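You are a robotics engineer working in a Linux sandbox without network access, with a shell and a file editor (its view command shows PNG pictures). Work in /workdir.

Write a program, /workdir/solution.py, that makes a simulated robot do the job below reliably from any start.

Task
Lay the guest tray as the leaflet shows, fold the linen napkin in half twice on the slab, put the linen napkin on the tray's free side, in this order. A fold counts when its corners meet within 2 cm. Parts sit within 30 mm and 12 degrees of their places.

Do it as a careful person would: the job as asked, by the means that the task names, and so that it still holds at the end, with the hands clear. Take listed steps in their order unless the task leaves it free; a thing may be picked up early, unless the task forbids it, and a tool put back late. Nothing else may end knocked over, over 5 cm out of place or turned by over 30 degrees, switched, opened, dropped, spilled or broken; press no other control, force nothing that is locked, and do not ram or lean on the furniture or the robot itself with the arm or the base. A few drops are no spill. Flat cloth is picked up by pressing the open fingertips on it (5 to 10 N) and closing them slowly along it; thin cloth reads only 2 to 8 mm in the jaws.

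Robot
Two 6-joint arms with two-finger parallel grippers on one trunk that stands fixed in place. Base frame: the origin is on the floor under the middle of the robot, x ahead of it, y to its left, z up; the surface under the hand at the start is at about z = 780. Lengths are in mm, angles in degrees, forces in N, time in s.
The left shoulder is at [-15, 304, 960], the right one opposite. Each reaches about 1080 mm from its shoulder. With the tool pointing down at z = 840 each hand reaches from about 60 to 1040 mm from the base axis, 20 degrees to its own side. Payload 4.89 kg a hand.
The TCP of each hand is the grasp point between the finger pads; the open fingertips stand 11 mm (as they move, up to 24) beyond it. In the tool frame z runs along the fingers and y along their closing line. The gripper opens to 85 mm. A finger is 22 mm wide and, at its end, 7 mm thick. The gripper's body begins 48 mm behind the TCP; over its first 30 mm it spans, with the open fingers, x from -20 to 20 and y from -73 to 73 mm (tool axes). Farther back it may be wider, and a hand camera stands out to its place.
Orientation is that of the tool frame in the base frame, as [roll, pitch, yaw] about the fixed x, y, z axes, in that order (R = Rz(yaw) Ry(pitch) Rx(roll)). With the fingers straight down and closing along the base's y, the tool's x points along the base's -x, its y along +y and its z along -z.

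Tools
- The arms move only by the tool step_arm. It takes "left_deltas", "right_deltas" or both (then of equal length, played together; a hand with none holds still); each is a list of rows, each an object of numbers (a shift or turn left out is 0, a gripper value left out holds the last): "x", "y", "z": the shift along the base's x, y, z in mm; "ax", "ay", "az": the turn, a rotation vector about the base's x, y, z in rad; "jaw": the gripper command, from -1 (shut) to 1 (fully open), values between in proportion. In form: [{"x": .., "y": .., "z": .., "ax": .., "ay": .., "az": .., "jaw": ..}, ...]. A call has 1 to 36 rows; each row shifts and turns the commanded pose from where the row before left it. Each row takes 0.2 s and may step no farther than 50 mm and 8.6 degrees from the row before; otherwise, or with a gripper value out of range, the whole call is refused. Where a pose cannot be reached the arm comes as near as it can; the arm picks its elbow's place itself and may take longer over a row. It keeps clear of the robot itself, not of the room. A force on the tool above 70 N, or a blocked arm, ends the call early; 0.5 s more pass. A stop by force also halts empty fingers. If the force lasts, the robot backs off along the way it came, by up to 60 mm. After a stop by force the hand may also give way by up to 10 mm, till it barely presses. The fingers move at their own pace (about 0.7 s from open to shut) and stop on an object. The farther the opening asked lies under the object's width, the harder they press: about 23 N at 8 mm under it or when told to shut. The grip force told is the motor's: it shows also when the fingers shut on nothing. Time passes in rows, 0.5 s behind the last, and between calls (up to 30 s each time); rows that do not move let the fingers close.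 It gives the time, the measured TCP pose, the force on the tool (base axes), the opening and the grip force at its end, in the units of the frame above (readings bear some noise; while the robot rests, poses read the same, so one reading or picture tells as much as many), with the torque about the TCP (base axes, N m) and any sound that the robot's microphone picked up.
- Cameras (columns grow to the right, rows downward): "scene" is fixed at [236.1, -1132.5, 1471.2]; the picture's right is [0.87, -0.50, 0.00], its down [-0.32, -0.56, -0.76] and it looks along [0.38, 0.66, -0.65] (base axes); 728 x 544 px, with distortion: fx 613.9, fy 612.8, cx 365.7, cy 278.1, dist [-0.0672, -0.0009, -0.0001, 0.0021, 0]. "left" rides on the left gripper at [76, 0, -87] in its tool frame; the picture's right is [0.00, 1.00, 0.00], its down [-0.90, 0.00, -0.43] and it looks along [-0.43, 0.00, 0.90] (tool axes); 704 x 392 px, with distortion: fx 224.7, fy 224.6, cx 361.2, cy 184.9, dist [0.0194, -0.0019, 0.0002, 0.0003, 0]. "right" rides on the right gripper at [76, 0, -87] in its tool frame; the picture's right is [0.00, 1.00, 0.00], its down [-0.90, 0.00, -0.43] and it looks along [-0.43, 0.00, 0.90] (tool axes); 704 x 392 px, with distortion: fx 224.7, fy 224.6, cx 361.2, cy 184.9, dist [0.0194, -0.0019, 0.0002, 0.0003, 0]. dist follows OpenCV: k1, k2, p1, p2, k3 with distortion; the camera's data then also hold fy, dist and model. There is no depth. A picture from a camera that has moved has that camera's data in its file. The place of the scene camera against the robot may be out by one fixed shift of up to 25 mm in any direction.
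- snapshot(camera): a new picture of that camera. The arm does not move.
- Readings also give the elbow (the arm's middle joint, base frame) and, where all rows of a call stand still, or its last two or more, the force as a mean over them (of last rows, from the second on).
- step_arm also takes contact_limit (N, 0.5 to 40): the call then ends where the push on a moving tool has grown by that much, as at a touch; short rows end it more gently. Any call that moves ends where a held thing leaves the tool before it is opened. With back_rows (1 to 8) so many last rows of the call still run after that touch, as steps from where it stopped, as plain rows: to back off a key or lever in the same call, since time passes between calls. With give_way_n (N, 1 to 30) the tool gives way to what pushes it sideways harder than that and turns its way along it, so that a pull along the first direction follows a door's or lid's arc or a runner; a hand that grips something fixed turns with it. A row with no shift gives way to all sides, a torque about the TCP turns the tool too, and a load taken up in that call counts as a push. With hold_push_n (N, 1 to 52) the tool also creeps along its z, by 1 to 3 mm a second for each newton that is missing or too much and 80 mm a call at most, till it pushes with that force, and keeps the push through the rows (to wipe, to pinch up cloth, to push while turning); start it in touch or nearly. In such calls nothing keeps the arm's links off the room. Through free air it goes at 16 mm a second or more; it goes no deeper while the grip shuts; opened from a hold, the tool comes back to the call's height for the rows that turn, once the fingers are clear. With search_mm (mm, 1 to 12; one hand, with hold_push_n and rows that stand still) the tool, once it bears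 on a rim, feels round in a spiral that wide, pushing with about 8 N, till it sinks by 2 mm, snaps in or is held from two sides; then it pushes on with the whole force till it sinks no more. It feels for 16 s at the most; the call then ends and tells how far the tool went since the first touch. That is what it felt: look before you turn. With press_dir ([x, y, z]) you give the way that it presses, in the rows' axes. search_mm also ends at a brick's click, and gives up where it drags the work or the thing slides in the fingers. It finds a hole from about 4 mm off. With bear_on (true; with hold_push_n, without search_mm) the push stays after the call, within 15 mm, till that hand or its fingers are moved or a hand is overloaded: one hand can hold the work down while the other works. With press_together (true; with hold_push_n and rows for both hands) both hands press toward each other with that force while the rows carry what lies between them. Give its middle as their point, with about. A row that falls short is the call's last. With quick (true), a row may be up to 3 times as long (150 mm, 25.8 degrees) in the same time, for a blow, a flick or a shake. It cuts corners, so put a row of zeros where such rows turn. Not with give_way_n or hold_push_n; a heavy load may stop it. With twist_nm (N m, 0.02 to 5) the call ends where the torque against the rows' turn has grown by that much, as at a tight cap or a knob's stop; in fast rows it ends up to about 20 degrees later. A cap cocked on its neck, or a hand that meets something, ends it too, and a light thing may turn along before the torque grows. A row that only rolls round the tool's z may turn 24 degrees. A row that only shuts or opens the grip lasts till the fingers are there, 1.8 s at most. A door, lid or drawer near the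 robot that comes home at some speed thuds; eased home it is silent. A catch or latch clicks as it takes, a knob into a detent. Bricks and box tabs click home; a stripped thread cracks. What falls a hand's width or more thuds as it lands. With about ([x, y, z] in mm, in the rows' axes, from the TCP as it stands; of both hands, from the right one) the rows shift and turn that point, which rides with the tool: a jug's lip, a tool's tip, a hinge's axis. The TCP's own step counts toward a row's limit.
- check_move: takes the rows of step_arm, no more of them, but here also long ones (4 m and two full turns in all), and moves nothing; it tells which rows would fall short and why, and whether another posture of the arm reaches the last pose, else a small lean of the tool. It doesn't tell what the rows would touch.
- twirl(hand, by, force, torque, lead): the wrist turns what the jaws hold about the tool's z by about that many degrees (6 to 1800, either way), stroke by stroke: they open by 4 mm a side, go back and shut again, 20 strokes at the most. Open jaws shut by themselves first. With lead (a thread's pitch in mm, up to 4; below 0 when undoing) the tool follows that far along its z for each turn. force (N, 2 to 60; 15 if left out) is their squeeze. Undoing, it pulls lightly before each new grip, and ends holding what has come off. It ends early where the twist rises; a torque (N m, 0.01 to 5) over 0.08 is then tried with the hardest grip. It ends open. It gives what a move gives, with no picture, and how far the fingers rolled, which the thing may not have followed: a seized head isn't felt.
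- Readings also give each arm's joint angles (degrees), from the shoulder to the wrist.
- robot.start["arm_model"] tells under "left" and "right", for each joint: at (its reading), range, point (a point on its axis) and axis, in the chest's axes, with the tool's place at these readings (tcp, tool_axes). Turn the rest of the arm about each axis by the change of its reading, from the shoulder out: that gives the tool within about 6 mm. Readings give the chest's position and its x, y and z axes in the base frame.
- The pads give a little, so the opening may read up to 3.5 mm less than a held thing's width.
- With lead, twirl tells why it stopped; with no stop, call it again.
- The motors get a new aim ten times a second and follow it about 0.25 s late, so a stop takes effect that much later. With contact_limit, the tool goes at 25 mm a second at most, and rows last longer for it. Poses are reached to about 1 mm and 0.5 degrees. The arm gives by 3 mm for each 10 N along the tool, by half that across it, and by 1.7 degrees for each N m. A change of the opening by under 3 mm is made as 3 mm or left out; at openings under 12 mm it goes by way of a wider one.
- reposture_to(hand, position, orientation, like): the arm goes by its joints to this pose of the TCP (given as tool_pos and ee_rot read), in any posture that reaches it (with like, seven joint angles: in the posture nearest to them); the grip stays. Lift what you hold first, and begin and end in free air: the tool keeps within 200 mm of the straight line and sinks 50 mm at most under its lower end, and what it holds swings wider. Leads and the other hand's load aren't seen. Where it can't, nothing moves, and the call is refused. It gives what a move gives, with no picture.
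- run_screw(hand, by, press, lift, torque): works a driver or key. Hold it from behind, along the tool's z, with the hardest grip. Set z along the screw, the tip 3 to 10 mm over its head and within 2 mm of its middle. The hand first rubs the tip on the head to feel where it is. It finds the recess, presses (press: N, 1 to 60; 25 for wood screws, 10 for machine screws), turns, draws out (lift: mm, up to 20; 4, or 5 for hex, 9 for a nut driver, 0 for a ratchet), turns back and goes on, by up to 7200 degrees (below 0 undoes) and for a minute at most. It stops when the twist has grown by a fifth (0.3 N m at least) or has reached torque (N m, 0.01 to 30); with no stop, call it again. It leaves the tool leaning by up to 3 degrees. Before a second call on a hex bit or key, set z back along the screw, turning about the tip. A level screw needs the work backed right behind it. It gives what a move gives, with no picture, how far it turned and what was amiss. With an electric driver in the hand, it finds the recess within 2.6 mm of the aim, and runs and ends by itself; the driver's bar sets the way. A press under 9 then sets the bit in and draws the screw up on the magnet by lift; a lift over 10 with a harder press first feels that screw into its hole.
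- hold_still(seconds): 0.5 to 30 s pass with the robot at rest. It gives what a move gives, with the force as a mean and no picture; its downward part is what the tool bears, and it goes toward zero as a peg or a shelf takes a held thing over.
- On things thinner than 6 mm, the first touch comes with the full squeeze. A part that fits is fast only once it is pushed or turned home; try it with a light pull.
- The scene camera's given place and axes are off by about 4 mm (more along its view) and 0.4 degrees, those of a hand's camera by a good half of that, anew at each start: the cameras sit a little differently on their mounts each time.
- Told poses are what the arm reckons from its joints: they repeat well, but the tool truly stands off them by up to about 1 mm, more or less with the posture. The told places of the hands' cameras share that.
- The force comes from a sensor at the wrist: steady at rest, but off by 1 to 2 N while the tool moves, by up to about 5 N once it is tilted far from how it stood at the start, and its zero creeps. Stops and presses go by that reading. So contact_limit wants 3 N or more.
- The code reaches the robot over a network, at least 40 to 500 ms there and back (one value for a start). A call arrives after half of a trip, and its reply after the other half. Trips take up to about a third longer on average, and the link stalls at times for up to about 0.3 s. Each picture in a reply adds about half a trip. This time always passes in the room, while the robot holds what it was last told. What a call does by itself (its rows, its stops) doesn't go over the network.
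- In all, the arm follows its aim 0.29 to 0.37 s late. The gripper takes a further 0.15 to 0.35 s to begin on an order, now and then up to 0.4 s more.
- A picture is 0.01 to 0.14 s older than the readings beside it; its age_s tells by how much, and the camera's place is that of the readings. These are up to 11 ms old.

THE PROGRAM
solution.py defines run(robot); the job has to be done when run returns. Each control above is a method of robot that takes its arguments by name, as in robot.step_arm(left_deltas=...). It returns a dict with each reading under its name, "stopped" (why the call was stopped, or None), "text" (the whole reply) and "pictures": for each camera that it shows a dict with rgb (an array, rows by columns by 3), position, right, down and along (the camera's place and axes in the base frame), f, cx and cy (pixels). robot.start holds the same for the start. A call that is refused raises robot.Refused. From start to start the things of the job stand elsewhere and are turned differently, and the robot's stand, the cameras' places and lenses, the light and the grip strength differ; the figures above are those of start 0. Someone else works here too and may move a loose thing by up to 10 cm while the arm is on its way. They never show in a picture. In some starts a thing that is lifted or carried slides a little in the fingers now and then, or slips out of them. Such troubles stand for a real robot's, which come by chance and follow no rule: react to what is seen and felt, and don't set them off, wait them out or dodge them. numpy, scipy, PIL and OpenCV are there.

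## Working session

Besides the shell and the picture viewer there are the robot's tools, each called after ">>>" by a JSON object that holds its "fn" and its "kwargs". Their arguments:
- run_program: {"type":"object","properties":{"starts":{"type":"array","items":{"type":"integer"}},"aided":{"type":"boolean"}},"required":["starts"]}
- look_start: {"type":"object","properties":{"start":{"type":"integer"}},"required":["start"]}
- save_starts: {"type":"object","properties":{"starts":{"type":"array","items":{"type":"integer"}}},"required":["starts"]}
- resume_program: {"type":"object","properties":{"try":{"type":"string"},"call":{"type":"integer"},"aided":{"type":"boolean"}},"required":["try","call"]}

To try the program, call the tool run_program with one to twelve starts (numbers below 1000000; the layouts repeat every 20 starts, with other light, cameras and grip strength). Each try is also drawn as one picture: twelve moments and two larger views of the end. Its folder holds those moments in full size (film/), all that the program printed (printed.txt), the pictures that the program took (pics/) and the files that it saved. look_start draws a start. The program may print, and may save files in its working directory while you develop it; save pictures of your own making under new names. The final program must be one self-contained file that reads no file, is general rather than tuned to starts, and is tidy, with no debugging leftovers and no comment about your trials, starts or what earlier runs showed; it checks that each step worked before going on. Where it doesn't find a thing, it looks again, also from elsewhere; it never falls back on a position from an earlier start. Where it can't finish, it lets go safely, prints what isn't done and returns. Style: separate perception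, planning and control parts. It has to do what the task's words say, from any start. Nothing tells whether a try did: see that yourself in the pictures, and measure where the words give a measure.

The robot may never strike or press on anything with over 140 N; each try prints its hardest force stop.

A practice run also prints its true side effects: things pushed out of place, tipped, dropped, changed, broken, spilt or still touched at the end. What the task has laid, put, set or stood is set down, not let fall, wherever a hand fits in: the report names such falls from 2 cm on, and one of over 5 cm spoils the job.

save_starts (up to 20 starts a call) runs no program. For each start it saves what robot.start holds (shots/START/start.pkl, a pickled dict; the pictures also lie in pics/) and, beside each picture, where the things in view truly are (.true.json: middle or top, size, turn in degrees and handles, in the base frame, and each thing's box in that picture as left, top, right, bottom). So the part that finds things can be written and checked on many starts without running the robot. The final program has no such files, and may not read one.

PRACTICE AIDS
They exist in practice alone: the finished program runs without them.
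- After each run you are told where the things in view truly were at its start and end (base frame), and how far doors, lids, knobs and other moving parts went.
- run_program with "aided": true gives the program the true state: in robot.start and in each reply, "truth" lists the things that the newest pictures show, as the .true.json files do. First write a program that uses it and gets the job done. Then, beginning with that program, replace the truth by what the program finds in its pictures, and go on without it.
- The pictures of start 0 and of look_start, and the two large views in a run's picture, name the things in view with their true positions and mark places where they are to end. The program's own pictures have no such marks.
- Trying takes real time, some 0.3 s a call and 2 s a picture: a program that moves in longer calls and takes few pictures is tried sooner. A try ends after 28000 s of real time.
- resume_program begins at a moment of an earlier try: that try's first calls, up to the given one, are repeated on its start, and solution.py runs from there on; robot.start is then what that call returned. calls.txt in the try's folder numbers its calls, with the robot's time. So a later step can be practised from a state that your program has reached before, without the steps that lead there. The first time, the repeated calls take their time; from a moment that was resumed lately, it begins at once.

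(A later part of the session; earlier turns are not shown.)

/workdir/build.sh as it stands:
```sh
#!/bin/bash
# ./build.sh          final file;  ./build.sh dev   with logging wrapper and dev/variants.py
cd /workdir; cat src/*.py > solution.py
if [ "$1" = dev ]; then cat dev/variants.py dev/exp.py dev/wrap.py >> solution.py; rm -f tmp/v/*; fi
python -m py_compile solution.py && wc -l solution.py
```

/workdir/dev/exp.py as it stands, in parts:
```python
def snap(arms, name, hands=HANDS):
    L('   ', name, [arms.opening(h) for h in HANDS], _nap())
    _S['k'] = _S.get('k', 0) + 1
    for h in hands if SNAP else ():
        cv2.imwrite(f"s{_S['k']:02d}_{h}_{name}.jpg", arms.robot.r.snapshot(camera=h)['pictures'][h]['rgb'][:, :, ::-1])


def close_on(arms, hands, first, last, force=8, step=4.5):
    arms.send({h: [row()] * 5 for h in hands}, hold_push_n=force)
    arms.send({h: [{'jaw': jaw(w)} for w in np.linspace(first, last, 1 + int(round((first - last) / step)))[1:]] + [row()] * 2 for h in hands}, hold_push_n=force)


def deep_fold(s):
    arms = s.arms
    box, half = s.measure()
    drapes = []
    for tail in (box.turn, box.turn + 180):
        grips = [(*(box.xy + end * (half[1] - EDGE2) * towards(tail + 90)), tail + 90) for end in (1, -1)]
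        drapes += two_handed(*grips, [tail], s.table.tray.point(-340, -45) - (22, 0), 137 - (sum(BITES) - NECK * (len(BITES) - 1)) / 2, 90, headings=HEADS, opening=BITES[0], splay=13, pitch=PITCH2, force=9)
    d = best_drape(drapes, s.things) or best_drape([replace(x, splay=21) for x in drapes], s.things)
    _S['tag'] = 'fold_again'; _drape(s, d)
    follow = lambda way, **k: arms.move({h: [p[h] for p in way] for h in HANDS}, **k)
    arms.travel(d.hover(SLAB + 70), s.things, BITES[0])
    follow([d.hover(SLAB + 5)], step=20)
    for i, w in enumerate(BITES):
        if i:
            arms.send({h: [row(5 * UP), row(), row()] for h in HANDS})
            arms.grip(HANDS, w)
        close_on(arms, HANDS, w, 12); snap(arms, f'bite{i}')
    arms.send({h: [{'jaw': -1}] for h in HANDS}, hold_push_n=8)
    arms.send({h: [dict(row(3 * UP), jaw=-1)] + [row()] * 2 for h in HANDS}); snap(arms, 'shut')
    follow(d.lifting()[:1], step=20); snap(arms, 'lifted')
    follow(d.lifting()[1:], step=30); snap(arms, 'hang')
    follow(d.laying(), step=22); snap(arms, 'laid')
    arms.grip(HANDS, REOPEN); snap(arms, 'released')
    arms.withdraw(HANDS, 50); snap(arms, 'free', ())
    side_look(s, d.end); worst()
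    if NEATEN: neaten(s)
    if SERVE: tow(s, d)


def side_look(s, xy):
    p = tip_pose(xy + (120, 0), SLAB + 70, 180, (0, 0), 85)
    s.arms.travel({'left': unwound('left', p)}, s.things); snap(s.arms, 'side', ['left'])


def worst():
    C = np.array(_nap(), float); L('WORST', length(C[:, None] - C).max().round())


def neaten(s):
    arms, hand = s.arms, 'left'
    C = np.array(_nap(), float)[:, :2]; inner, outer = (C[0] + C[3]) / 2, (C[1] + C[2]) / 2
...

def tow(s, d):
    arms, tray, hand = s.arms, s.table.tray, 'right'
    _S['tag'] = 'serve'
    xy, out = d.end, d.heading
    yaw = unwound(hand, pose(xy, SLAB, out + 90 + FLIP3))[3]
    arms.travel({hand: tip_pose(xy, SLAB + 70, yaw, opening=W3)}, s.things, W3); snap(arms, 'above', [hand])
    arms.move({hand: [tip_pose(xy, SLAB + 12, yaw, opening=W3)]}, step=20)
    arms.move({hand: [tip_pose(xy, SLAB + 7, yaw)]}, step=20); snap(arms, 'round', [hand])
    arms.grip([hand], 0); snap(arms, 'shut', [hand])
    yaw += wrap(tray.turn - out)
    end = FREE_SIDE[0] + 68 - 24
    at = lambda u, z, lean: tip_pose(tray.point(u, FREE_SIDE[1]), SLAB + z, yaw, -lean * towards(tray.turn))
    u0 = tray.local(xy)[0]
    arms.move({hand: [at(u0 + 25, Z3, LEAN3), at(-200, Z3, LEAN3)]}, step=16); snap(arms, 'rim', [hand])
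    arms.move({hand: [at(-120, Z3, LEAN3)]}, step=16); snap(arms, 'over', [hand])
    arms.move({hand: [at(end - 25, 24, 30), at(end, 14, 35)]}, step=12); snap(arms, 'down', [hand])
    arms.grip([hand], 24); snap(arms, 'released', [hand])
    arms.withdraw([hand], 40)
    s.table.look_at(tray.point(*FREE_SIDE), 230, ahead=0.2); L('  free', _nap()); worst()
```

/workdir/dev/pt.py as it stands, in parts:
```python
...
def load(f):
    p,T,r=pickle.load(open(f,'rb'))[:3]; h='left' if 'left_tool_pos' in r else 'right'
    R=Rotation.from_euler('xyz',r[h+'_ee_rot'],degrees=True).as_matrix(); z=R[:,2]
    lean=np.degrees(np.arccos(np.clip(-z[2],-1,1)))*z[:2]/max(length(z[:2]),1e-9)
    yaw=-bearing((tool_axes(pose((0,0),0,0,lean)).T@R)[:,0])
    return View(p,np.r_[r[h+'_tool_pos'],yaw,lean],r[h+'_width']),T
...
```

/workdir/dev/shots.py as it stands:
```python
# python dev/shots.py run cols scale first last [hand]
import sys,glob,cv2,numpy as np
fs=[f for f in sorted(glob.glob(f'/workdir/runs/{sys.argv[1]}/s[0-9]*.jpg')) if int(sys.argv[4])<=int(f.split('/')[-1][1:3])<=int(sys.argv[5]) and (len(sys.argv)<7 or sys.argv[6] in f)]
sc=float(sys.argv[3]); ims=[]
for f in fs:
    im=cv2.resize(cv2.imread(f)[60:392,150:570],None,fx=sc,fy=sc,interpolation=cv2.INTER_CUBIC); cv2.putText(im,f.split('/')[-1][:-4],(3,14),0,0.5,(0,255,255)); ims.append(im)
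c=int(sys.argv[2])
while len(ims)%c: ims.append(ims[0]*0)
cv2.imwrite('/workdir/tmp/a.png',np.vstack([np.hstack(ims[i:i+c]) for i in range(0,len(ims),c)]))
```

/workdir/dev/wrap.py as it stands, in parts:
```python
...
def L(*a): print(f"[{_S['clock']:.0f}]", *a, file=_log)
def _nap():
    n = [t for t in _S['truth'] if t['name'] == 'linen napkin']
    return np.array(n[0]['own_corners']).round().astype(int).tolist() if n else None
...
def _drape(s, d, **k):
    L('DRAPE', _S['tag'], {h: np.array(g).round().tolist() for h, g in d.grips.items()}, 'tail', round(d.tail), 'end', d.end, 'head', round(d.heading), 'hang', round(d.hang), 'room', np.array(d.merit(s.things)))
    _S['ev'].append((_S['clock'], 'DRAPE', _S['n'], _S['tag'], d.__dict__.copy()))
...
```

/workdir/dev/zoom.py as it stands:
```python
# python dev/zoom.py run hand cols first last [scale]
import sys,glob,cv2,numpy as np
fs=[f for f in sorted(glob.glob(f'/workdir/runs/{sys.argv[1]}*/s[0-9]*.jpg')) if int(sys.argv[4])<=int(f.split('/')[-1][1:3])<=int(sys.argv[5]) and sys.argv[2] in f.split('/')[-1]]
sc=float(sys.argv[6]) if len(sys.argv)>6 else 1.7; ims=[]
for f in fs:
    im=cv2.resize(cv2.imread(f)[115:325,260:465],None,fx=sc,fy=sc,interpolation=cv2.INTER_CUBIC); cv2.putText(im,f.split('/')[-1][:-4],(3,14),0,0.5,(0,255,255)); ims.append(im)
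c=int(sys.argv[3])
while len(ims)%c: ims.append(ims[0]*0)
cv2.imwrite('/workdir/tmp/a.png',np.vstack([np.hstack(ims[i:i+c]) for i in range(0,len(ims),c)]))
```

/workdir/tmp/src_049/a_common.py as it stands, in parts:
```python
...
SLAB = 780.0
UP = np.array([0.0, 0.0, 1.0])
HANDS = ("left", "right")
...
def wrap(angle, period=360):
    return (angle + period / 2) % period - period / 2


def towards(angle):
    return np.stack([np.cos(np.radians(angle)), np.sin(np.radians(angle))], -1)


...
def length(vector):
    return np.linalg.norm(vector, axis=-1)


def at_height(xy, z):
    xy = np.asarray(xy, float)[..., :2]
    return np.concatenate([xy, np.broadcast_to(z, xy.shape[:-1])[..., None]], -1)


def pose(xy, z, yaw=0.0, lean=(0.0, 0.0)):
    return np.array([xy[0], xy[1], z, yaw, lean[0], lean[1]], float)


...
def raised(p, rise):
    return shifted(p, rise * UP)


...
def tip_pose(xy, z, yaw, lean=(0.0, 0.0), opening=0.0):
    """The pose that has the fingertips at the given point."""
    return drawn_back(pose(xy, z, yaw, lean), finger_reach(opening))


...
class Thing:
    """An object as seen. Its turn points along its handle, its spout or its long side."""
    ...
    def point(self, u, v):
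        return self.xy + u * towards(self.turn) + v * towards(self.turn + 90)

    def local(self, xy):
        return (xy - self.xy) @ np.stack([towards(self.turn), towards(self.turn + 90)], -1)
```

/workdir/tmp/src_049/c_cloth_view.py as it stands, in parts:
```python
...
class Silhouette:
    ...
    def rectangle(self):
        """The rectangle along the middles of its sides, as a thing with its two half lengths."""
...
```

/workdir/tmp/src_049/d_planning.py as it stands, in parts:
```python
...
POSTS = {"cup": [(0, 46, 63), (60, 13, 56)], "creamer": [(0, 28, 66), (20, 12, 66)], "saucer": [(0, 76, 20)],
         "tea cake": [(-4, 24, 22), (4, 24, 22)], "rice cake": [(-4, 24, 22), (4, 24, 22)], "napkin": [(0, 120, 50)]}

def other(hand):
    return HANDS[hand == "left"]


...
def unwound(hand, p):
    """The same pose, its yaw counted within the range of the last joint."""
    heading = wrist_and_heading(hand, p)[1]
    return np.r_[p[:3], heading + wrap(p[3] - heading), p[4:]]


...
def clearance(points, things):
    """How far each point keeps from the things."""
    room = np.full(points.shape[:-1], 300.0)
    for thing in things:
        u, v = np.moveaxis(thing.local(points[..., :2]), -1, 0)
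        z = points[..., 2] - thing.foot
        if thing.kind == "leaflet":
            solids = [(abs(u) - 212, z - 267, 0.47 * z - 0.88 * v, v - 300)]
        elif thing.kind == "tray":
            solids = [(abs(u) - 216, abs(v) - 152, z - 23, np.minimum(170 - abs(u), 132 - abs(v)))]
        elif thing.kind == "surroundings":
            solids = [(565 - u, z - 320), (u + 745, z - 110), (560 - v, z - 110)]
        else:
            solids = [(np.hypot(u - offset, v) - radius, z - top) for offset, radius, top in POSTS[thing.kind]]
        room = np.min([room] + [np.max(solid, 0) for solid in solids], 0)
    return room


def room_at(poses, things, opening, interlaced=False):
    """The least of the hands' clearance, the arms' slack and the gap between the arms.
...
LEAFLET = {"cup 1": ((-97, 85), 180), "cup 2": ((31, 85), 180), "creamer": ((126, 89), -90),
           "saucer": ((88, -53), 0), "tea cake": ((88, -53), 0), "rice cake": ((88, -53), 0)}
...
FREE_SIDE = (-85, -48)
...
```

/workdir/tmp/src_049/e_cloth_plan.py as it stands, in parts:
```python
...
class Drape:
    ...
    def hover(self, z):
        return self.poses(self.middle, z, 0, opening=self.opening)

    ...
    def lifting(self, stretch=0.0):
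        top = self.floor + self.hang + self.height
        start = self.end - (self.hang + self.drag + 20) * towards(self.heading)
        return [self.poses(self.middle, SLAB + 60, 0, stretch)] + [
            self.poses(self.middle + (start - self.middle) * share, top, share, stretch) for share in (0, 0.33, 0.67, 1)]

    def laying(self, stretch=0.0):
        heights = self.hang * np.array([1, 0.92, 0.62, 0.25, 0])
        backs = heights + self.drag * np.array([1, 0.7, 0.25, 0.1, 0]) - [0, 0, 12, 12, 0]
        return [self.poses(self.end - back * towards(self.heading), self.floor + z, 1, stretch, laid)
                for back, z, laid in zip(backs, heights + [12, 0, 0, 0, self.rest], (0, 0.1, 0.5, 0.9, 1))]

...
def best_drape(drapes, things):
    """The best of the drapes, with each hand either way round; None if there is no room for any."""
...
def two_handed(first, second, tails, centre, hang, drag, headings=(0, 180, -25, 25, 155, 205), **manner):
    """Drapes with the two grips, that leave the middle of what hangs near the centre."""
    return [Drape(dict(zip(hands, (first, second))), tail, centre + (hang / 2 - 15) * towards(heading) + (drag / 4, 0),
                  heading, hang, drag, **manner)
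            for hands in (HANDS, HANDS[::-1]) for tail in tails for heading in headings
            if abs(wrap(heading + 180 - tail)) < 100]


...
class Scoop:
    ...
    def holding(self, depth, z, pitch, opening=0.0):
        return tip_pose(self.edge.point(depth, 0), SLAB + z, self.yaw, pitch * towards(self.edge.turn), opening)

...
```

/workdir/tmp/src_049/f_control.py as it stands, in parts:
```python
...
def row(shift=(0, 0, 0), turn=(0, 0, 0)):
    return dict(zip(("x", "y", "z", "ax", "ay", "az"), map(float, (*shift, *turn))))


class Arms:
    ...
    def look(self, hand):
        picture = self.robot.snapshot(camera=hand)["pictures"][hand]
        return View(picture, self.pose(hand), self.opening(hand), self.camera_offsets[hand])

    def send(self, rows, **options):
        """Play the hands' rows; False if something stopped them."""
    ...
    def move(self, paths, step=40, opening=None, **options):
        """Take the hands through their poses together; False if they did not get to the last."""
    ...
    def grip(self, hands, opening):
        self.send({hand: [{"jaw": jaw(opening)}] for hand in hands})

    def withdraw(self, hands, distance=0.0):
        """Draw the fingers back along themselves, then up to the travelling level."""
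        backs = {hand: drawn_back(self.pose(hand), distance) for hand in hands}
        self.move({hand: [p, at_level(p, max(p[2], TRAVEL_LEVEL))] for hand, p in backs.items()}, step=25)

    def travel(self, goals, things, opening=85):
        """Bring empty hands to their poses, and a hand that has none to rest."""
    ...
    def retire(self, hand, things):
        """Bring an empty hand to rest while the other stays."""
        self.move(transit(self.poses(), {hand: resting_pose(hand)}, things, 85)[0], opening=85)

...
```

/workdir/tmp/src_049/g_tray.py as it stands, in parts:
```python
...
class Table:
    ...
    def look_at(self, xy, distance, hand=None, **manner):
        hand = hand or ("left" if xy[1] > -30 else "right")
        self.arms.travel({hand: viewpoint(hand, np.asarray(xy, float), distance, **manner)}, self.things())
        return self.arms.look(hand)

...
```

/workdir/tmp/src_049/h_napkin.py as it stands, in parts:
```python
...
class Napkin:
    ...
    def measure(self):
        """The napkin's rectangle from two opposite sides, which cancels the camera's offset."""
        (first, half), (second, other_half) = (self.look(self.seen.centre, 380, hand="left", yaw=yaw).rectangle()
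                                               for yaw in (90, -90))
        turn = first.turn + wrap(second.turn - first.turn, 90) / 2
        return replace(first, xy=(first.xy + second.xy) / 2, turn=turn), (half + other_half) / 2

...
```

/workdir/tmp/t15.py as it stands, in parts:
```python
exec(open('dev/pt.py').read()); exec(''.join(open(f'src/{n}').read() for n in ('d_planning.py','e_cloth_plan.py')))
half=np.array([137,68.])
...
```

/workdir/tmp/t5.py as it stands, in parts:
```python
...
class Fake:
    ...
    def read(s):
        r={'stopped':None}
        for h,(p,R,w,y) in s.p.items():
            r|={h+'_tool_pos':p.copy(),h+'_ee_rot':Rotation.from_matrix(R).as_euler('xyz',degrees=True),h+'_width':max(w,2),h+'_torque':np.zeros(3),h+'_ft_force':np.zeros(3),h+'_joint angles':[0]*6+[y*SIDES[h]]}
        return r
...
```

```bash
cd /workdir && cat > tmp/t16.py <<'E'
exec(open('dev/pt.py').read()); exec(''.join(open(f'src/{n}').read() for n in ('d_planning.py','e_cloth_plan.py')))
def two(tray,u,v,z,pitch,far,sp,span=111,flips=(0,0)):
    out={}
    for hand,s,splay,fl in ((far,1,sp[0],flips[0]),(other(far),-1,sp[1],flips[1])):
        xy=tray.point(u,v+s*span/2); yaw=tray.turn+90+(180 if s>0 else 0)+fl
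        out[hand]=unwound(hand,tip_pose(xy,SLAB+z,yaw,-pitch*towards(tray.turn)-s*splay*towards(tray.turn+90)))
    return out
for txy in ((400,-210),(500,-210),(603,-210),(603,-409),(400,-410),(437,-347)):
    tray=Thing('tray',np.array(txy,float),-90); things=[tray,replace(tray,kind='surroundings'),Thing('leaflet',tray.point(-100,278),-90)]+[Thing(n.rstrip(' 12'),tray.point(*uv),-90+t,783+{'tea cake':6,'rice cake':28}.get(n,0)) for n,(uv,t) in LEAFLET.items()]
    print(txy)
    for far in HANDS:
        for sp in ((13,13),(5,21)):
            print('  far',far,sp,[[round(room_at(two(tray,u,-55,z,p,far,sp),things,24)) for u,z in ((-300,10),(-200,45),(-110,45),(-50,12))] for p in (20,40)])
    print('  one',[[round(room_at({'right':unwound('right',tip_pose(tray.point(u,-50),SLAB+z,fl,-p*towards(tray.turn)))},things,24)) for u,z in ((-300,10),(-200,45),(-110,45),(-45,12))] for p in (20,40) for fl in (0,180)])
E
python tmp/t16.py; python - <<'E'
import json,glob
r=[]
for i in range(20):
    T=json.load(open(glob.glob(f'/workdir/shots/{i}/pics/*scene*.true.json')[0])); T=T if isinstance(T,list) else T.get('things',T)
    t=[x for x in T if x['name']=='guest tray'][0]; r.append((int(t['centre'][0]),int(t['centre'][1]),round(t['yaw'])))
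print(r)
E
```

```text
(400, -210)
  far left (13, 13) [[30, 13, 3, -58], [8, 7, -75, -121]]
  far left (5, 21) [[29, 12, -19, -87], [3, 0, -99, -165]]
  far right (13, 13) [[30, 13, 0, -24], [8, 4, -32, -20]]
  far right (5, 21) [[29, 12, 3, -23], [3, 7, -32, -20]]
  one [[30, 16, 42, 14], [30, 16, 12, -22], [14, 10, 36, -3], [14, 10, -30, -8]]
(500, -210)
  far left (13, 13) [[30, 13, 13, 4], [8, 7, 12, -14]]
  far left (5, 21) [[29, 12, 12, -3], [3, 7, -7, -46]]
  far right (13, 13) [[30, 13, -7, -27], [8, -4, -33, -24]]
  far right (5, 21) [[29, 12, -5, -26], [3, -2, -33, -22]]
  one [[30, 16, 42, 14], [30, 16, 1, -26], [14, 10, 43, -3], [14, 4, -32, -17]]
(603, -210)
  far left (13, 13) [[30, 13, 13, -2], [8, 7, -28, -71]]
  far left (5, 21) [[29, 12, 12, 0], [3, 7, -2, -47]]
  far right (13, 13) [[30, 11, -12, -29], [8, -9, -34, -26]]
  far right (5, 21) [[29, 12, -11, -28], [3, -8, -34, -25]]
  one [[30, 16, 42, 14], [30, 16, -7, -29], [14, 10, 43, -3], [14, -4, -34, -21]]
(603, -409)
  far left (13, 13) [[12, -44, -115, -159], [-31, -115, -189, -236]]
  far left (5, 21) [[12, -19, -91, -136], [-5, -91, -167, -216]]
  far right (13, 13) [[-15, -35, -9, -39], [-37, -12, -72, -125]]
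  far right (5, 21) [[-14, -35, -7, -22], [-37, -10, -55, -109]]
  one [[30, 16, 42, 14], [-10, -34, -2, 14], [14, 10, 43, -3], [-37, -6, 25, -3]]
(400, -410)
  far left (13, 13) [[-17, -64, -57, -76], [-88, -81, -93, -145]]
  far left (5, 21) [[-37, -102, -45, -58], [-104, -81, -78, -130]]
  far right (13, 13) [[-4, -33, -8, -9], [-36, -7, -19, -75]]
  far right (5, 21) [[-1, -32, -30, -32], [-37, -30, -9, -66]]
  one [[30, 16, 33, 14], [7, -30, 26, 14], [14, 10, 35, -3], [-36, 10, 35, -3]]
(437, -347)
  far left (13, 13) [[24, -6, -46, -76], [1, -66, -60, -102]]
  far left (5, 21) [[21, -37, -87, -113], [-10, -105, -90, -94]]
  far right (13, 13) [[12, -20, -23, 2], [-12, -27, 10, -19]]
  far right (5, 21) [[12, -19, -21, -14], [-11, -25, -4, -8]]
  one [[30, 16, 42, 14], [29, -15, -16, 14], [14, 10, 43, -3], [-5, -22, 27, -3]]
[(595, -399, -89), (400, -260, -90), (437, -347, -90), (500, -210, -90), (600, -310, -90), (555, -353, -91), (465, -247, -86), (550, -260, -90), (603, -409, -90), (536, -309, -91), (551, -388, -91), (473, -260, -87), (553, -246, -88), (423, -254, -91), (442, -304, -95), (450, -360, -90), (579, -305, -91), (517, -289, 90), (550, -410, -90), (559, -271, -92)]
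```

```bash
cd /workdir
python - <<'E'
s=open('/workdir/dev/exp.py').read()
s=s.replace("    side_look(s, d.end); worst()\n    if NEATEN: neaten(s)\n","    s.look(d.end + (0, 50)); worst()\n")
a=s.index("def tow(")
s=s[:a]+'''def tow(s, d):
    arms, tray, hand = s.arms, s.table.tray, 'right'
    _S['tag'] = 'serve'
    box, half = s.seen.rectangle()
    axis = int(abs(wrap(d.heading - box.turn, 180)) > 45)
    out = d.heading + wrap(box.turn - d.heading, 90)
    edge = Thing('napkin', box.xy + half[axis] * towards(out), out + 180)
    yaw = unwound(hand, pose(edge.xy, SLAB, out + 90))[3]
    def finger(a, z, pitch, w=W3):
        c, sn = towards(pitch)
        return tip_pose(edge.point(a + w / 2 * c, 0), SLAB + z + (7 + w / 2) * sn, yaw, pitch * towards(out + 180), w)
    pin = lambda z: unwound('left', tip_pose(edge.point(PIN, 0), SLAB + z, out, 26 * towards(out), 60))
    L('room', [round(room_at({hand: finger(*k), 'left': pin(5)}, s.things, W3, True)) for k in WAY], edge)
    arms.travel({hand: finger(-15, 70, WAY[0][2]), 'left': pin(70)}, s.things, 60)
    arms.move({hand: [finger(-10, 8, WAY[0][2])]}, step=20, opening=W3)
    arms.move({'left': [pin(10)]}, step=20)
    arms.send({'left': [row()] * 5}, hold_push_n=4, press_dir=[0, 0, -1]); snap(arms, 'pinned', ())
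    for i, k in enumerate(WAY):
        arms.move({hand: [finger(*k)]}, step=4); L('      F', np.round(arms.readings['right_ft_force'], 1)); snap(arms, f'way{i}', [hand])
    arms.grip([hand], 0); snap(arms, 'shut', [hand])
    arms.withdraw(['left'], 60); arms.retire('left', s.things)
    if not arms.holding([hand]): return
    yaw += wrap(tray.turn - out)
    end = FREE_SIDE[0] + 68 - 24
    at = lambda u, z, lean: tip_pose(tray.point(u, FREE_SIDE[1] - 4), SLAB + z, yaw, -lean * towards(tray.turn))
    u0 = tray.local(edge.xy)[0]
    arms.move({hand: [at(u0 - 10, Z3, 40), at(-200, Z3, 35)]}, step=16); snap(arms, 'rim', [hand])
    arms.move({hand: [at(-120, Z3, 35)]}, step=16); snap(arms, 'over', [hand])
    arms.move({hand: [at(end - 25, 24, 30), at(end, 16, 30)]}, step=12); snap(arms, 'down', [hand])
    arms.grip([hand], 20); snap(arms, 'released', [hand])
    arms.withdraw([hand], 40)
    s.table.look_at(tray.point(*FREE_SIDE), 230, ahead=0.2); L('  free', _nap()); worst()
'''
open('/workdir/dev/exp.py','w').write(s)
v=open('/workdir/dev/variants.py').read().split('\n')
v[0]="VARIANTS = [dict(BITES=(40, 42), NECK=18, EDGE2=12, PITCH2=15, HEADS=(-90,), REOPEN=40, SERVE=1, W3=36, Z3=36, PIN=92, WAY=((-6, 0.5, 18), (4, 0.5, 18), (9, 11, 30), (12, 12, 48), (22, 3, 48)))]"
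open('/workdir/dev/variants.py','w').write('\n'.join(v))
E
sed -i 's/s.table.tray.point(-340, -45)/s.table.tray.point(-400, -45)/' dev/exp.py; ./build.sh dev
```

```text
1642 solution.py
```

>>> {"fn": "resume_program", "kwargs": {"try": "047_start62", "call": 83, "aided": true}}

```text
start 62: the program ran to its end; ended at 306 s after 55 calls; force stops 0; side effects: guest napkin is still touched; picture: runs/055_start62/film.png
truly, at the start (base frame, mm): guest tray middle [437.0, -347.0, 792.0], turned -90.0 degrees; teacup middle [696.0, -632.0, 811.0], turned -34.0 degrees; teacup middle [569.0, -28.0, 811.0], turned -29.0 degrees; creamer middle [690.0, -482.0, 813.0], turned -109.0 degrees; tea saucer middle [395.0, 29.0, 791.0], turned -94.0 degrees; wrapped tea cake middle [663.0, -391.0, 791.0], turned -94.0 degrees; wrapped rice cake middle [654.0, -300.0, 791.0], turned -98.0 degrees; linen napkin middle [330.0, -763.0, 796.0], its own corners [[367.0, -757.0, 781.0], [330.0, -845.0, 781.0], [382.0, -753.0, 801.0], [352.0, -623.0, 781.0]], 27% lying open; slab top [770.0, -250.0, 780.0], turned -90.0 degrees; tray's free side top [390.0, -262.0, 782.0], turned -90.0 degrees; tower post middle [530.0, -990.0, 894.0], turned -90.0 degrees
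truly, at the end (base frame, mm): guest tray middle [437.0, -347.0, 792.0], turned -90.0 degrees; teacup middle [696.0, -632.0, 811.0], turned -34.0 degrees; teacup middle [519.0, -239.0, 814.0], turned 91.0 degrees; creamer middle [690.0, -482.0, 813.0], turned -109.0 degrees; tea saucer middle [381.0, -431.0, 794.0], turned -93.0 degrees; wrapped tea cake middle [663.0, -391.0, 791.0], turned -94.0 degrees; wrapped rice cake middle [654.0, -300.0, 791.0], turned -98.0 degrees; linen napkin middle [395.0, 67.0, 785.0], its own corners [[455.0, 138.0, 782.0], [463.0, 120.0, 781.0], [462.0, 122.0, 785.0], [454.0, 138.0, 783.0]], 24% lying open; slab top [770.0, -250.0, 780.0], turned -90.0 degrees; tray's free side top [390.0, -262.0, 782.0], turned -90.0 degrees; large cup middle [589.0, 458.0, 814.0], turned 58.0 degrees
```

```bash
cd /workdir && cat runs/055_start62/log.txt | cut -c1-200 | tail -44; python dev/shots.py 055_start62 5 0.66 9 30
```

```text
[0] variant 0 {'BITES': '40_42', 'NECK': '18', 'EDGE2': '12', 'PITCH2': '15', 'HEADS': '-90_', 'REOPEN': '40', 'SERVE': '1', 'W3': '36', 'Z3': '36', 'PIN': '92', 'WAY': '-6_0.5_18)_(4_0.5_18)_(9_11_30
[221]   seen 1 area 0.48 True rect [596.4 113.4] 90.1 [272.2 134.8] gaps [-0.3  0.   1.8  4.4] [[663, -24, 781], [664, -22, 783], [664, 248, 782], [663, 252, 781]]
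[224]   seen 2 area 0.49 True rect [597.2 114. ] 90.2 [271.9 134.9] gaps [-0.7  0.2  2.1  3. ] [[663, -24, 781], [664, -22, 783], [664, 248, 782], [663, 252, 781]]
[230]   seen 3 area 0.49 True rect [596.5 113.9] 90.2 [271.8 135. ] gaps [-0.3 -0.2  3.   2.4] [[663, -24, 781], [664, -22, 783], [664, 248, 782], [663, 252, 781]]
[230] DRAPE fold_again {'left': [541.0, 114.0, 0.0], 'right': [652.0, 114.0, 180.0]} tail 90 end [392.5  15.5] head -90 hang 105 room [20. -5.]
[240]       push 5 [(40.7, 7.4), (40.7, 8.0)]
[244]       push 8 [(12.0, 8.4), (12.0, 8.3)]
[244]     bite0 [12.0, 12.0] [[665, -10, 781], [666, -8, 783], [664, 235, 782], [664, 238, 781]]
[249]       push 5 [(42.0, 6.3), (42.4, 8.1)]
[253]       push 9 [(12.0, 8.8), (11.5, 7.7)]
[253]     bite1 [12.0, 11.5] [[666, 0, 781], [665, 2, 782], [661, 226, 782], [658, 233, 781]]
[259]       push 1 [(4.4, 8.7), (3.1, 7.7)]
[260]     shut [4.4, 3.1] [[664, 0, 781], [665, 6, 783], [660, 222, 782], [655, 233, 781]]
[262]     lifted [4.0, 2.7] [[661, 26, 781], [662, 32, 782], [663, 193, 782], [657, 205, 781]]
[266]     hang [4.0, 2.7] [[451, 234, 798], [459, 224, 814], [461, 245, 819], [452, 242, 801]]
[270]     laid [4.0, 3.1] [[455, 138, 783], [463, 120, 781], [461, 122, 784], [454, 137, 784]]
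[273]     released [39.9, 39.9] [[455, 137, 783], [463, 119, 781], [461, 121, 784], [454, 137, 784]]
[275]     free [39.9, 39.9] [[455, 137, 783], [463, 119, 781], [461, 121, 785], [454, 137, 784]]
[281]   seen 4 area 0.25 True rect [393.6  59.1] 91.3 [141.5 135.4] gaps [5.9 5.1 0.4 5.7] [[455, 137, 783], [463, 119, 781], [461, 121, 785], [454, 137, 784]]
[281] WORST 20.0
[281] room [52, 52, 46, 26, 23] Thing(kind='napkin', xy=array([395.3, -11.7]), turn=np.float64(91.32497584814843), foot=780.0, score=1.0)
[290]       push 5 [(60.1, 4.7)]
[290]     pinned [60.1, 35.9] [[455, 138, 783], [463, 120, 781], [461, 121, 785], [454, 137, 784]]
[292]       F [0.5 0.3 0.5]
[292]     way0 [60.1, 35.9] [[455, 138, 783], [463, 120, 781], [461, 121, 785], [454, 137, 784]]
[293]       F [-0.3  0.   0.1]
[293]     way1 [60.1, 35.9] [[455, 138, 783], [463, 120, 781], [461, 121, 785], [454, 137, 784]]
[295]       F [-0.3  0.6 -0.8]
[295]     way2 [60.1, 35.9] [[455, 138, 783], [463, 120, 781], [461, 121, 785], [454, 137, 784]]
[297]       F [ 0.2  0.6 -0.7]
[297]     way3 [60.1, 35.9] [[455, 138, 783], [463, 120, 781], [461, 121, 785], [454, 137, 784]]
[298]       F [ 0.1 -0.3  0.4]
[298]     way4 [60.1, 35.9] [[455, 138, 783], [463, 120, 781], [462, 121, 786], [454, 137, 784]]
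[300]     shut [60.1, 0.0] [[455, 138, 783], [463, 120, 781], [462, 121, 786], [454, 137, 784]]
[306] END cpu 2
```

View /workdir/tmp/a.png

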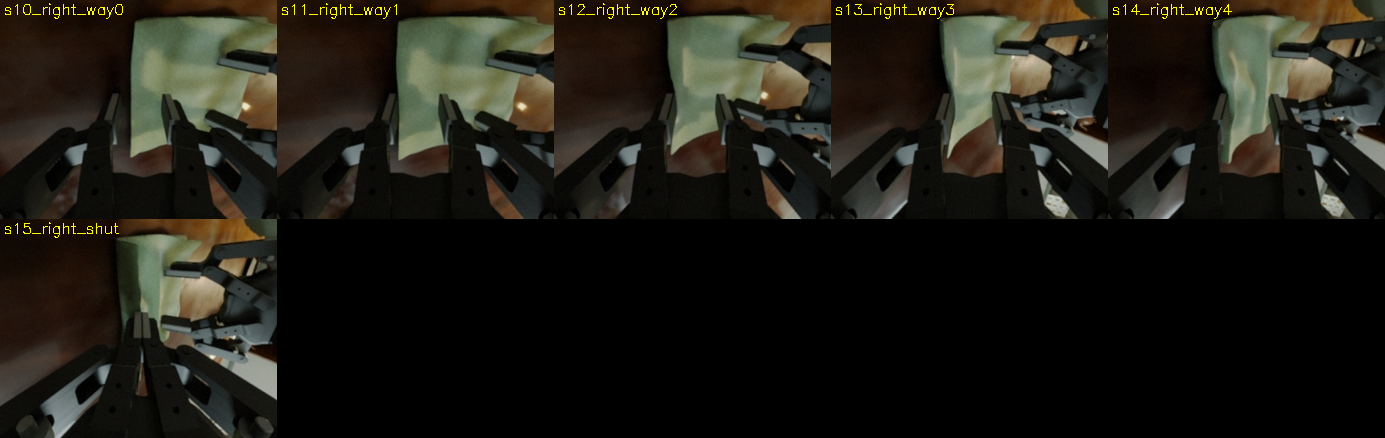

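```bash
cd /workdir && python dev/zoom.py 055 right 3 10 15 2.2
```

```text
(no output)
```

View /workdir/tmp/a.png

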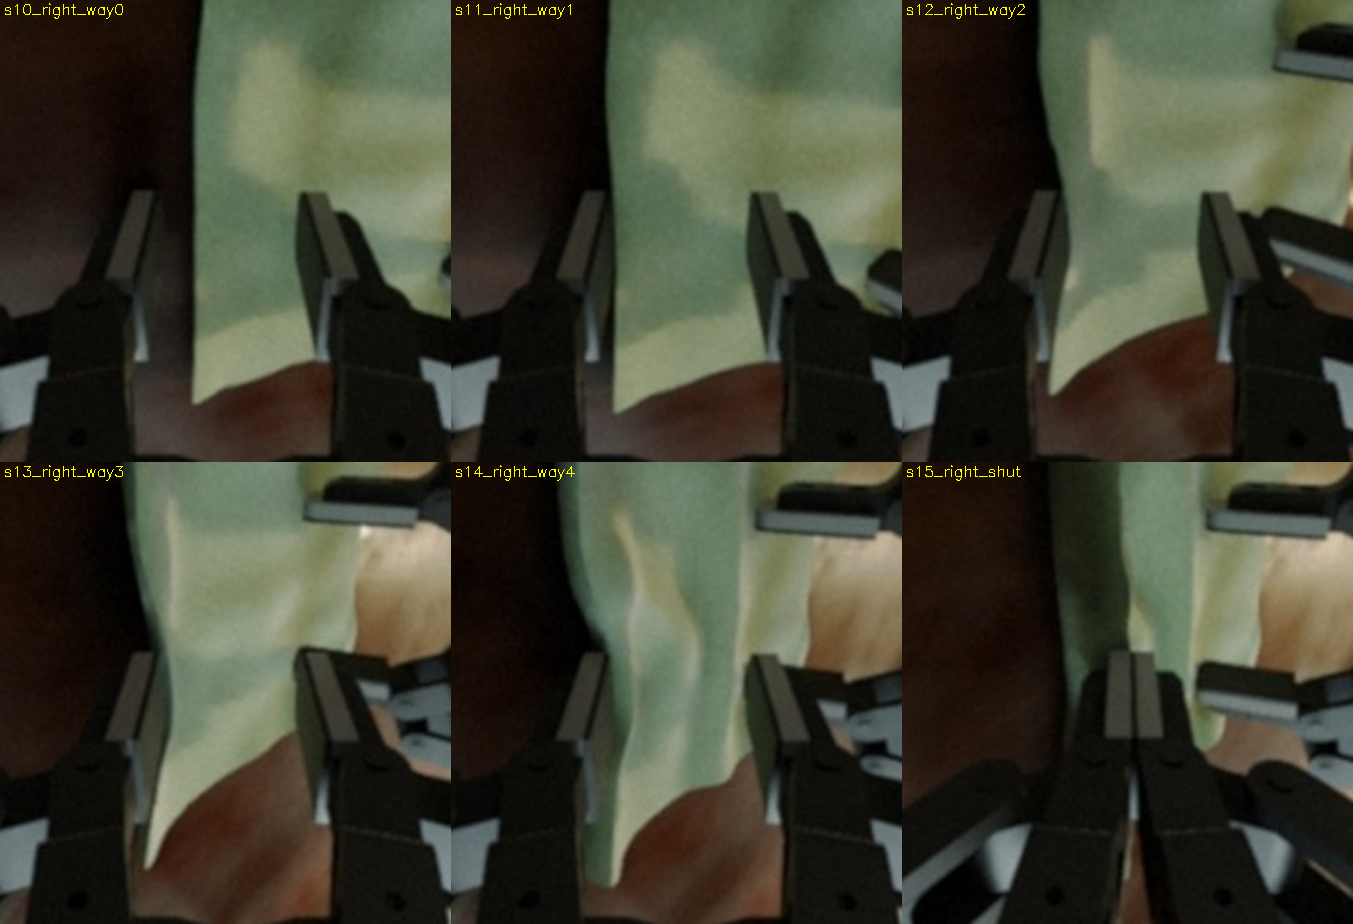

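```bash
cd /workdir
python - <<'E'
import cv2,glob,numpy as np
rows=[]
for r in ('052','055','054'):
    ims=[]
    for f in sorted(glob.glob(f'/workdir/runs/{r}_start62/s0[1-6]_right*.jpg')):
        im=cv2.imread(f)[165:265,332:392]
        im=cv2.resize(im,None,fx=3.6,fy=3.2,interpolation=cv2.INTER_LANCZOS4); im=cv2.addWeighted(im,2.2,cv2.GaussianBlur(im,(0,0),4),-1.0,0)
        cv2.putText(im,r+f.split('_')[-1][:-4],(3,14),0,0.5,(0,255,255)); ims.append(im)
    rows.append(np.hstack(ims))
cv2.imwrite('/workdir/tmp/a.png',np.vstack(rows))
E
```

```text
(no output)
```

View /workdir/tmp/a.png

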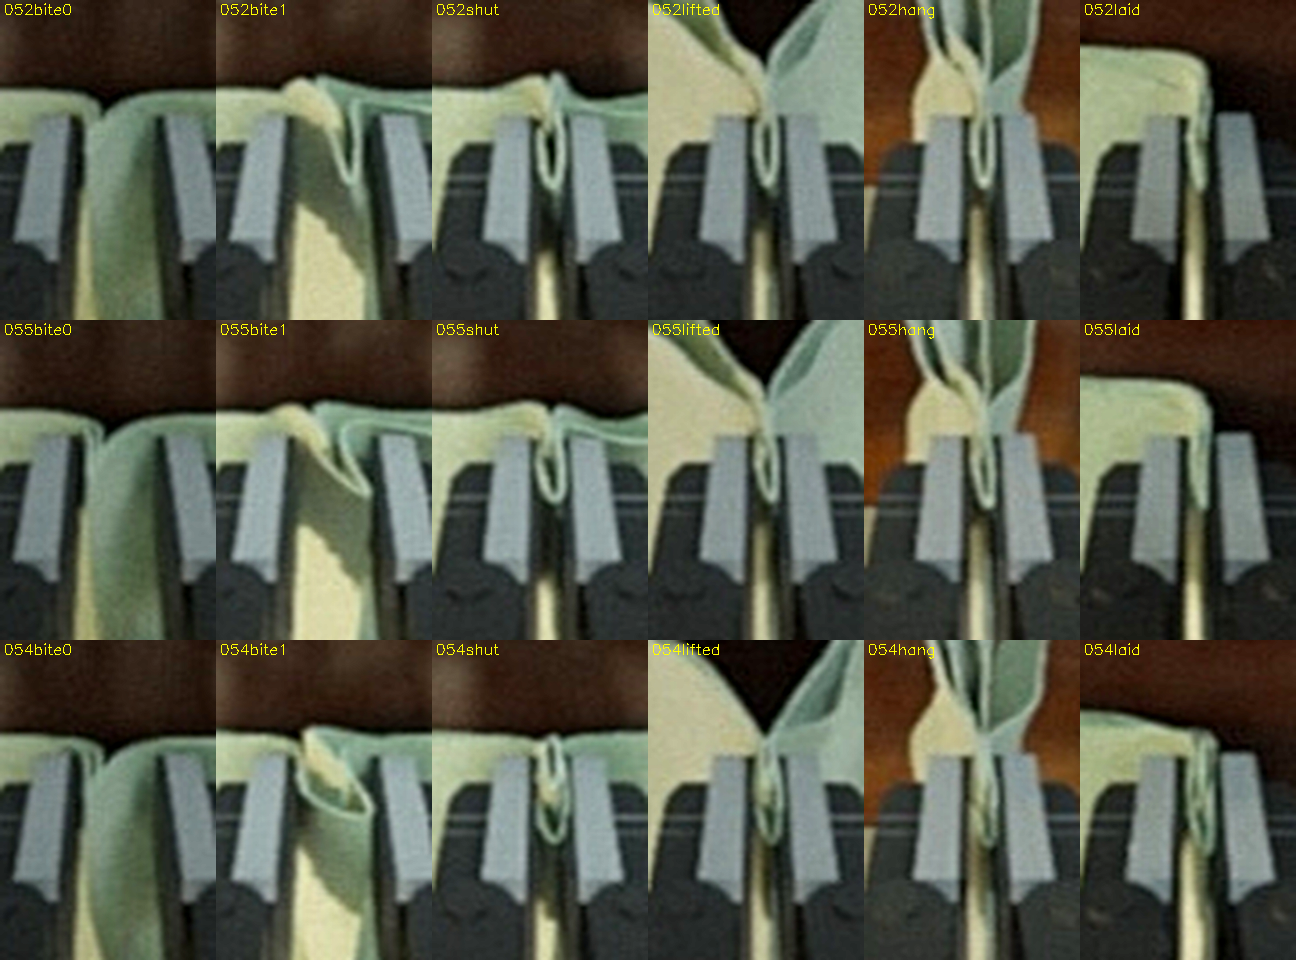

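```bash
cd /workdir
python - <<'E'
s=open('/workdir/dev/exp.py').read()
a=s.index("def deep_fold(")
s=s[:a]+'''def deep_fold(s):
    arms = s.arms
    box, half = s.measure()
    drapes = []
    for tail, u in product((box.turn, box.turn + 180), (-350, -410, -470)):
        grips = [(*(box.xy + end * (half[1] - EDGE2) * towards(tail + 90)), tail + 90) for end in (1, -1)]
        drapes += two_handed(*grips, [tail], s.table.tray.point(u, -45) - (22, 0), 137 - FIN, 90, headings=(-90,), opening=BITES[-1][0], splay=13, pitch=PITCH2, rest=16)
    drapes = [d for d in drapes if d.grips['right'][0] < d.grips['left'][0]]
    d = best_drape(drapes, s.things) or best_drape([replace(x, splay=21) for x in drapes], s.things)
    _S['tag'] = 'fold_again'; _drape(s, d)
    follow = lambda way, **k: arms.move({h: [p[h] for p in way] for h in HANDS}, **k)
    arms.travel(d.hover(SLAB + 70), s.things, BITES[0][0])
    follow([d.hover(SLAB + 8)], step=20)
    for i, (w, to) in enumerate(BITES):
        if i: arms.grip(HANDS, w)
        close_on(arms, HANDS, w, to)
        arms.send({h: [row((5 if i < len(BITES) - 1 else LIFT) * UP), row(), row()] for h in HANDS}); snap(arms, f'bite{i}')
    arms.grip(HANDS, 0); snap(arms, 'shut')
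    follow(d.lifting()[:1], step=20); snap(arms, 'lifted')
    follow(d.lifting()[1:], step=30); snap(arms, 'hang')
    follow(d.laying(), step=22); snap(arms, 'laid')
    arms.grip(HANDS, 22); snap(arms, 'released'); worst()
    arms.withdraw(['left'], 45)
    base = Thing('napkin', d.end, d.heading + 180)
    C = np.array(_nap(), float)
    if NEATEN and length(C[:, None] - C).max() > 15: neaten(s, base)
    pin = lambda z: unwound('left', tip_pose(base.point(70, -30), SLAB + z, 180, 12 * towards(-90)))
    arms.move({'left': [pin(60), pin(10)]}, step=25, opening=0)
    arms.send({'left': [row()] * 5}, hold_push_n=4, press_dir=[0, 0, -1]); snap(arms, 'pinned', ['right'])
    yaw = arms.pose('right')[3]
    arms.move({'right': [tip_pose(d.end, SLAB + 16, yaw, PITCH2 * towards(base.turn), 22)]}, step=10); snap(arms, 'slid', ['right'])
    arms.grip(['right'], 0); snap(arms, 'again', ['right'])
    arms.withdraw(['left'], 60); arms.retire('left', s.things); worst()
    if arms.holding(['right']): tow(s, d, yaw)


def worst():
    C = np.array(_nap(), float); L('WORST', length(C[:, None] - C).max().round())


def neaten(s, base):
    arms, hand = s.arms, 'left'
    C = np.array(_nap(), float)[:, :2]; L('base', base.local(C))
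    a, b = base.local(C)[:, 0].max(), np.median(base.local(C)[:, 1])
    at = lambda u, z: unwound(hand, tip_pose(base.point(u, b - 10 * np.sign(b)), SLAB + z, 180))
    arms.move({hand: [at(a + 11, 60), at(a + 11, 5)]}, step=25, opening=0)
    arms.send({hand: [row()] * 4}, hold_push_n=3); snap(arms, 'on', [hand])
    arms.send({hand: [row(at_height(-3 * towards(base.turn), 0.))] * 6 + [row()]}, hold_push_n=3); snap(arms, 'pushed', [hand])
    arms.move({hand: [raised(arms.pose(hand), 40)]}, step=15); snap(arms, 'neat', [hand]); worst()


def tow(s, d, yaw):
    arms, tray, hand = s.arms, s.table.tray, 'right'
    _S['tag'] = 'serve'
    yaw += wrap(tray.turn - d.heading)
    end = FREE_SIDE[0] + 68 - FIN
    at = lambda u, z, lean: tip_pose(tray.point(u, FREE_SIDE[1] - 4), SLAB + z, yaw, -lean * towards(tray.turn))
    u0 = tray.local(d.end)[0]
    arms.move({hand: [at(u0 + 20, 20, 35), at(-250, Z3, 35), at(-200, Z3, 35)]}, step=16); snap(arms, 'rim', [hand])
    arms.move({hand: [at(-120, Z3, 35)]}, step=16); snap(arms, 'over', [hand])
    arms.move({hand: [at(end - 25, 24, 30), at(end, 17, 30)]}, step=12); snap(arms, 'down', [hand])
    arms.grip([hand], 20); snap(arms, 'released', [hand])
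    arms.withdraw([hand], 40)
    s.table.look_at(tray.point(*FREE_SIDE), 230, ahead=0.2); L('  free', _nap()); worst()
'''
open('/workdir/dev/exp.py','w').write(s)
v=open('/workdir/dev/variants.py').read().split('\n')
v[0]="VARIANTS = [dict(BITES=((40, 28), (56, 14)), FIN=30, LIFT=4, EDGE2=13, PITCH2=35, NEATEN=1, Z3=38)]"
open('/workdir/dev/variants.py','w').write('\n'.join(v))
E
./build.sh dev
```

```text
1625 solution.py
```

>>> {"fn": "resume_program", "kwargs": {"try": "047_start62", "call": 83, "aided": true}}

```text
start 62: the program ran to its end; ended at 315 s after 62 calls; force stops 0; side effects: none; picture: runs/056_start62/film.png
truly, at the start (base frame, mm): guest tray middle [437.0, -347.0, 792.0], turned -90.0 degrees; teacup middle [696.0, -632.0, 811.0], turned -34.0 degrees; teacup middle [569.0, -28.0, 811.0], turned -29.0 degrees; creamer middle [690.0, -482.0, 813.0], turned -109.0 degrees; tea saucer middle [395.0, 29.0, 791.0], turned -94.0 degrees; wrapped tea cake middle [663.0, -391.0, 791.0], turned -94.0 degrees; wrapped rice cake middle [654.0, -300.0, 791.0], turned -98.0 degrees; linen napkin middle [330.0, -763.0, 796.0], its own corners [[367.0, -757.0, 781.0], [330.0, -845.0, 781.0], [382.0, -753.0, 801.0], [352.0, -623.0, 781.0]], 27% lying open; slab top [770.0, -250.0, 780.0], turned -90.0 degrees; tray's free side top [390.0, -262.0, 782.0], turned -90.0 degrees; tower post middle [530.0, -990.0, 894.0], turned -90.0 degrees
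truly, at the end (base frame, mm): guest tray middle [437.0, -347.0, 792.0], turned -90.0 degrees; teacup middle [696.0, -632.0, 811.0], turned -34.0 degrees; teacup middle [519.0, -239.0, 814.0], turned 91.0 degrees; creamer middle [690.0, -482.0, 813.0], turned -109.0 degrees; tea saucer middle [381.0, -431.0, 794.0], turned -93.0 degrees; wrapped tea cake middle [663.0, -391.0, 791.0], turned -94.0 degrees; wrapped rice cake middle [654.0, -300.0, 791.0], turned -98.0 degrees; linen napkin middle [388.0, -245.0, 786.0], its own corners [[386.0, -160.0, 805.0], [399.0, -161.0, 804.0], [405.0, -161.0, 803.0], [386.0, -159.0, 808.0]], 27% lying open; slab top [770.0, -250.0, 780.0], turned -90.0 degrees; tray's free side top [390.0, -262.0, 782.0], turned -90.0 degrees; leaflet middle [874.0, -268.0, 913.0], turned -95.0 degrees
```

```bash
cd /workdir && cat runs/056_start62/log.txt | cut -c1-200 | tail -n +5; python dev/shots.py 056_start62 5 0.66 1 30 right
```

```text
[230] DRAPE fold_again {'right': [542.0, 114.0, 0.0], 'left': [651.0, 114.0, 0.0]} tail 90 end [392.5  24.5] head -90 hang 107 room [ 20. -10.]
[241]       push 5 [(40.3, 7.0), (40.7, 7.9)]
[244]       push 5 [(27.5, 7.5), (27.5, 6.9)]
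[245]     bite0 [27.5, 27.5] [[659, -24, 781], [660, -21, 783], [665, 243, 782], [664, 246, 781]]
[249]       push 5 [(56.7, 7.4), (56.7, 8.6)]
[254]       push 11 [(14.5, 8.9), (14.1, 9.7)]
[255]     bite1 [14.1, 14.1] [[658, -8, 781], [660, -1, 783], [666, 223, 782], [665, 227, 781]]
[257]     shut [2.3, 2.3] [[655, -7, 781], [660, 3, 782], [663, 222, 782], [661, 228, 781]]
[259]     lifted [2.3, 2.3] [[658, 20, 781], [662, 31, 782], [665, 193, 781], [662, 200, 781]]
[263]     hang [2.3, 2.3] [[449, 244, 798], [459, 236, 814], [462, 255, 819], [449, 250, 800]]
[267]     laid [2.3, 2.3] [[452, 144, 782], [461, 127, 781], [461, 129, 784], [451, 145, 783]]
[270]     released [22.5, 22.5] [[452, 144, 782], [461, 127, 781], [462, 129, 784], [451, 145, 783]]
[270] WORST 21.0
[272]     off 7.4 True {'left': [7.4, 0.9, -0.5, -0.1, 1.4, -0.1]}
[272] base [[119.5 -59.5]
 [102.5 -68.5]
 [104.5 -69.5]
 [120.5 -58.5]]
[280]       push 4 [(0.0, 0.5)]
[280]     on [0.0, 22.5] [[452, 144, 782], [461, 127, 781], [462, 129, 784], [451, 145, 783]]
[282]       push 7 [(0.0, 3.6)]
[282]     pushed [0.0, 22.5] [[453, 133, 780], [462, 125, 781], [463, 121, 796], [452, 131, 781]]
[284]     neat [0.0, 22.5] [[453, 139, 782], [462, 126, 781], [464, 125, 785], [453, 141, 782]]
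[284] WORST 20.0
[287]       push 5 [(0.0, -0.3)]
[287]     pinned [0.0, 22.5] [[453, 139, 782], [462, 126, 781], [464, 125, 785], [453, 141, 782]]
[290]     slid [0.0, 22.5] [[443, 155, 782], [455, 144, 781], [457, 144, 785], [442, 156, 782]]
[291]     again [0.0, 2.3] [[441, 157, 782], [454, 147, 781], [457, 148, 785], [441, 159, 782]]
[300] WORST 20.0
[304]     rim [85.3, 2.3] [[385, -1, 781], [400, -6, 781], [403, -4, 784], [383, 1, 782]]
[306]     over [85.3, 2.3] [[383, -88, 781], [396, -90, 781], [403, -91, 784], [383, -87, 781]]
[308]     down [85.3, 2.3] [[386, -160, 805], [399, -161, 804], [406, -161, 804], [386, -159, 808]]
[310]     released [85.3, 19.5] [[386, -160, 805], [399, -161, 804], [406, -160, 804], [386, -159, 808]]
[314]   free [[386, -160, 805], [399, -161, 804], [405, -161, 803], [386, -159, 808]]
[314] WORST 20.0
[314] END cpu 3
```

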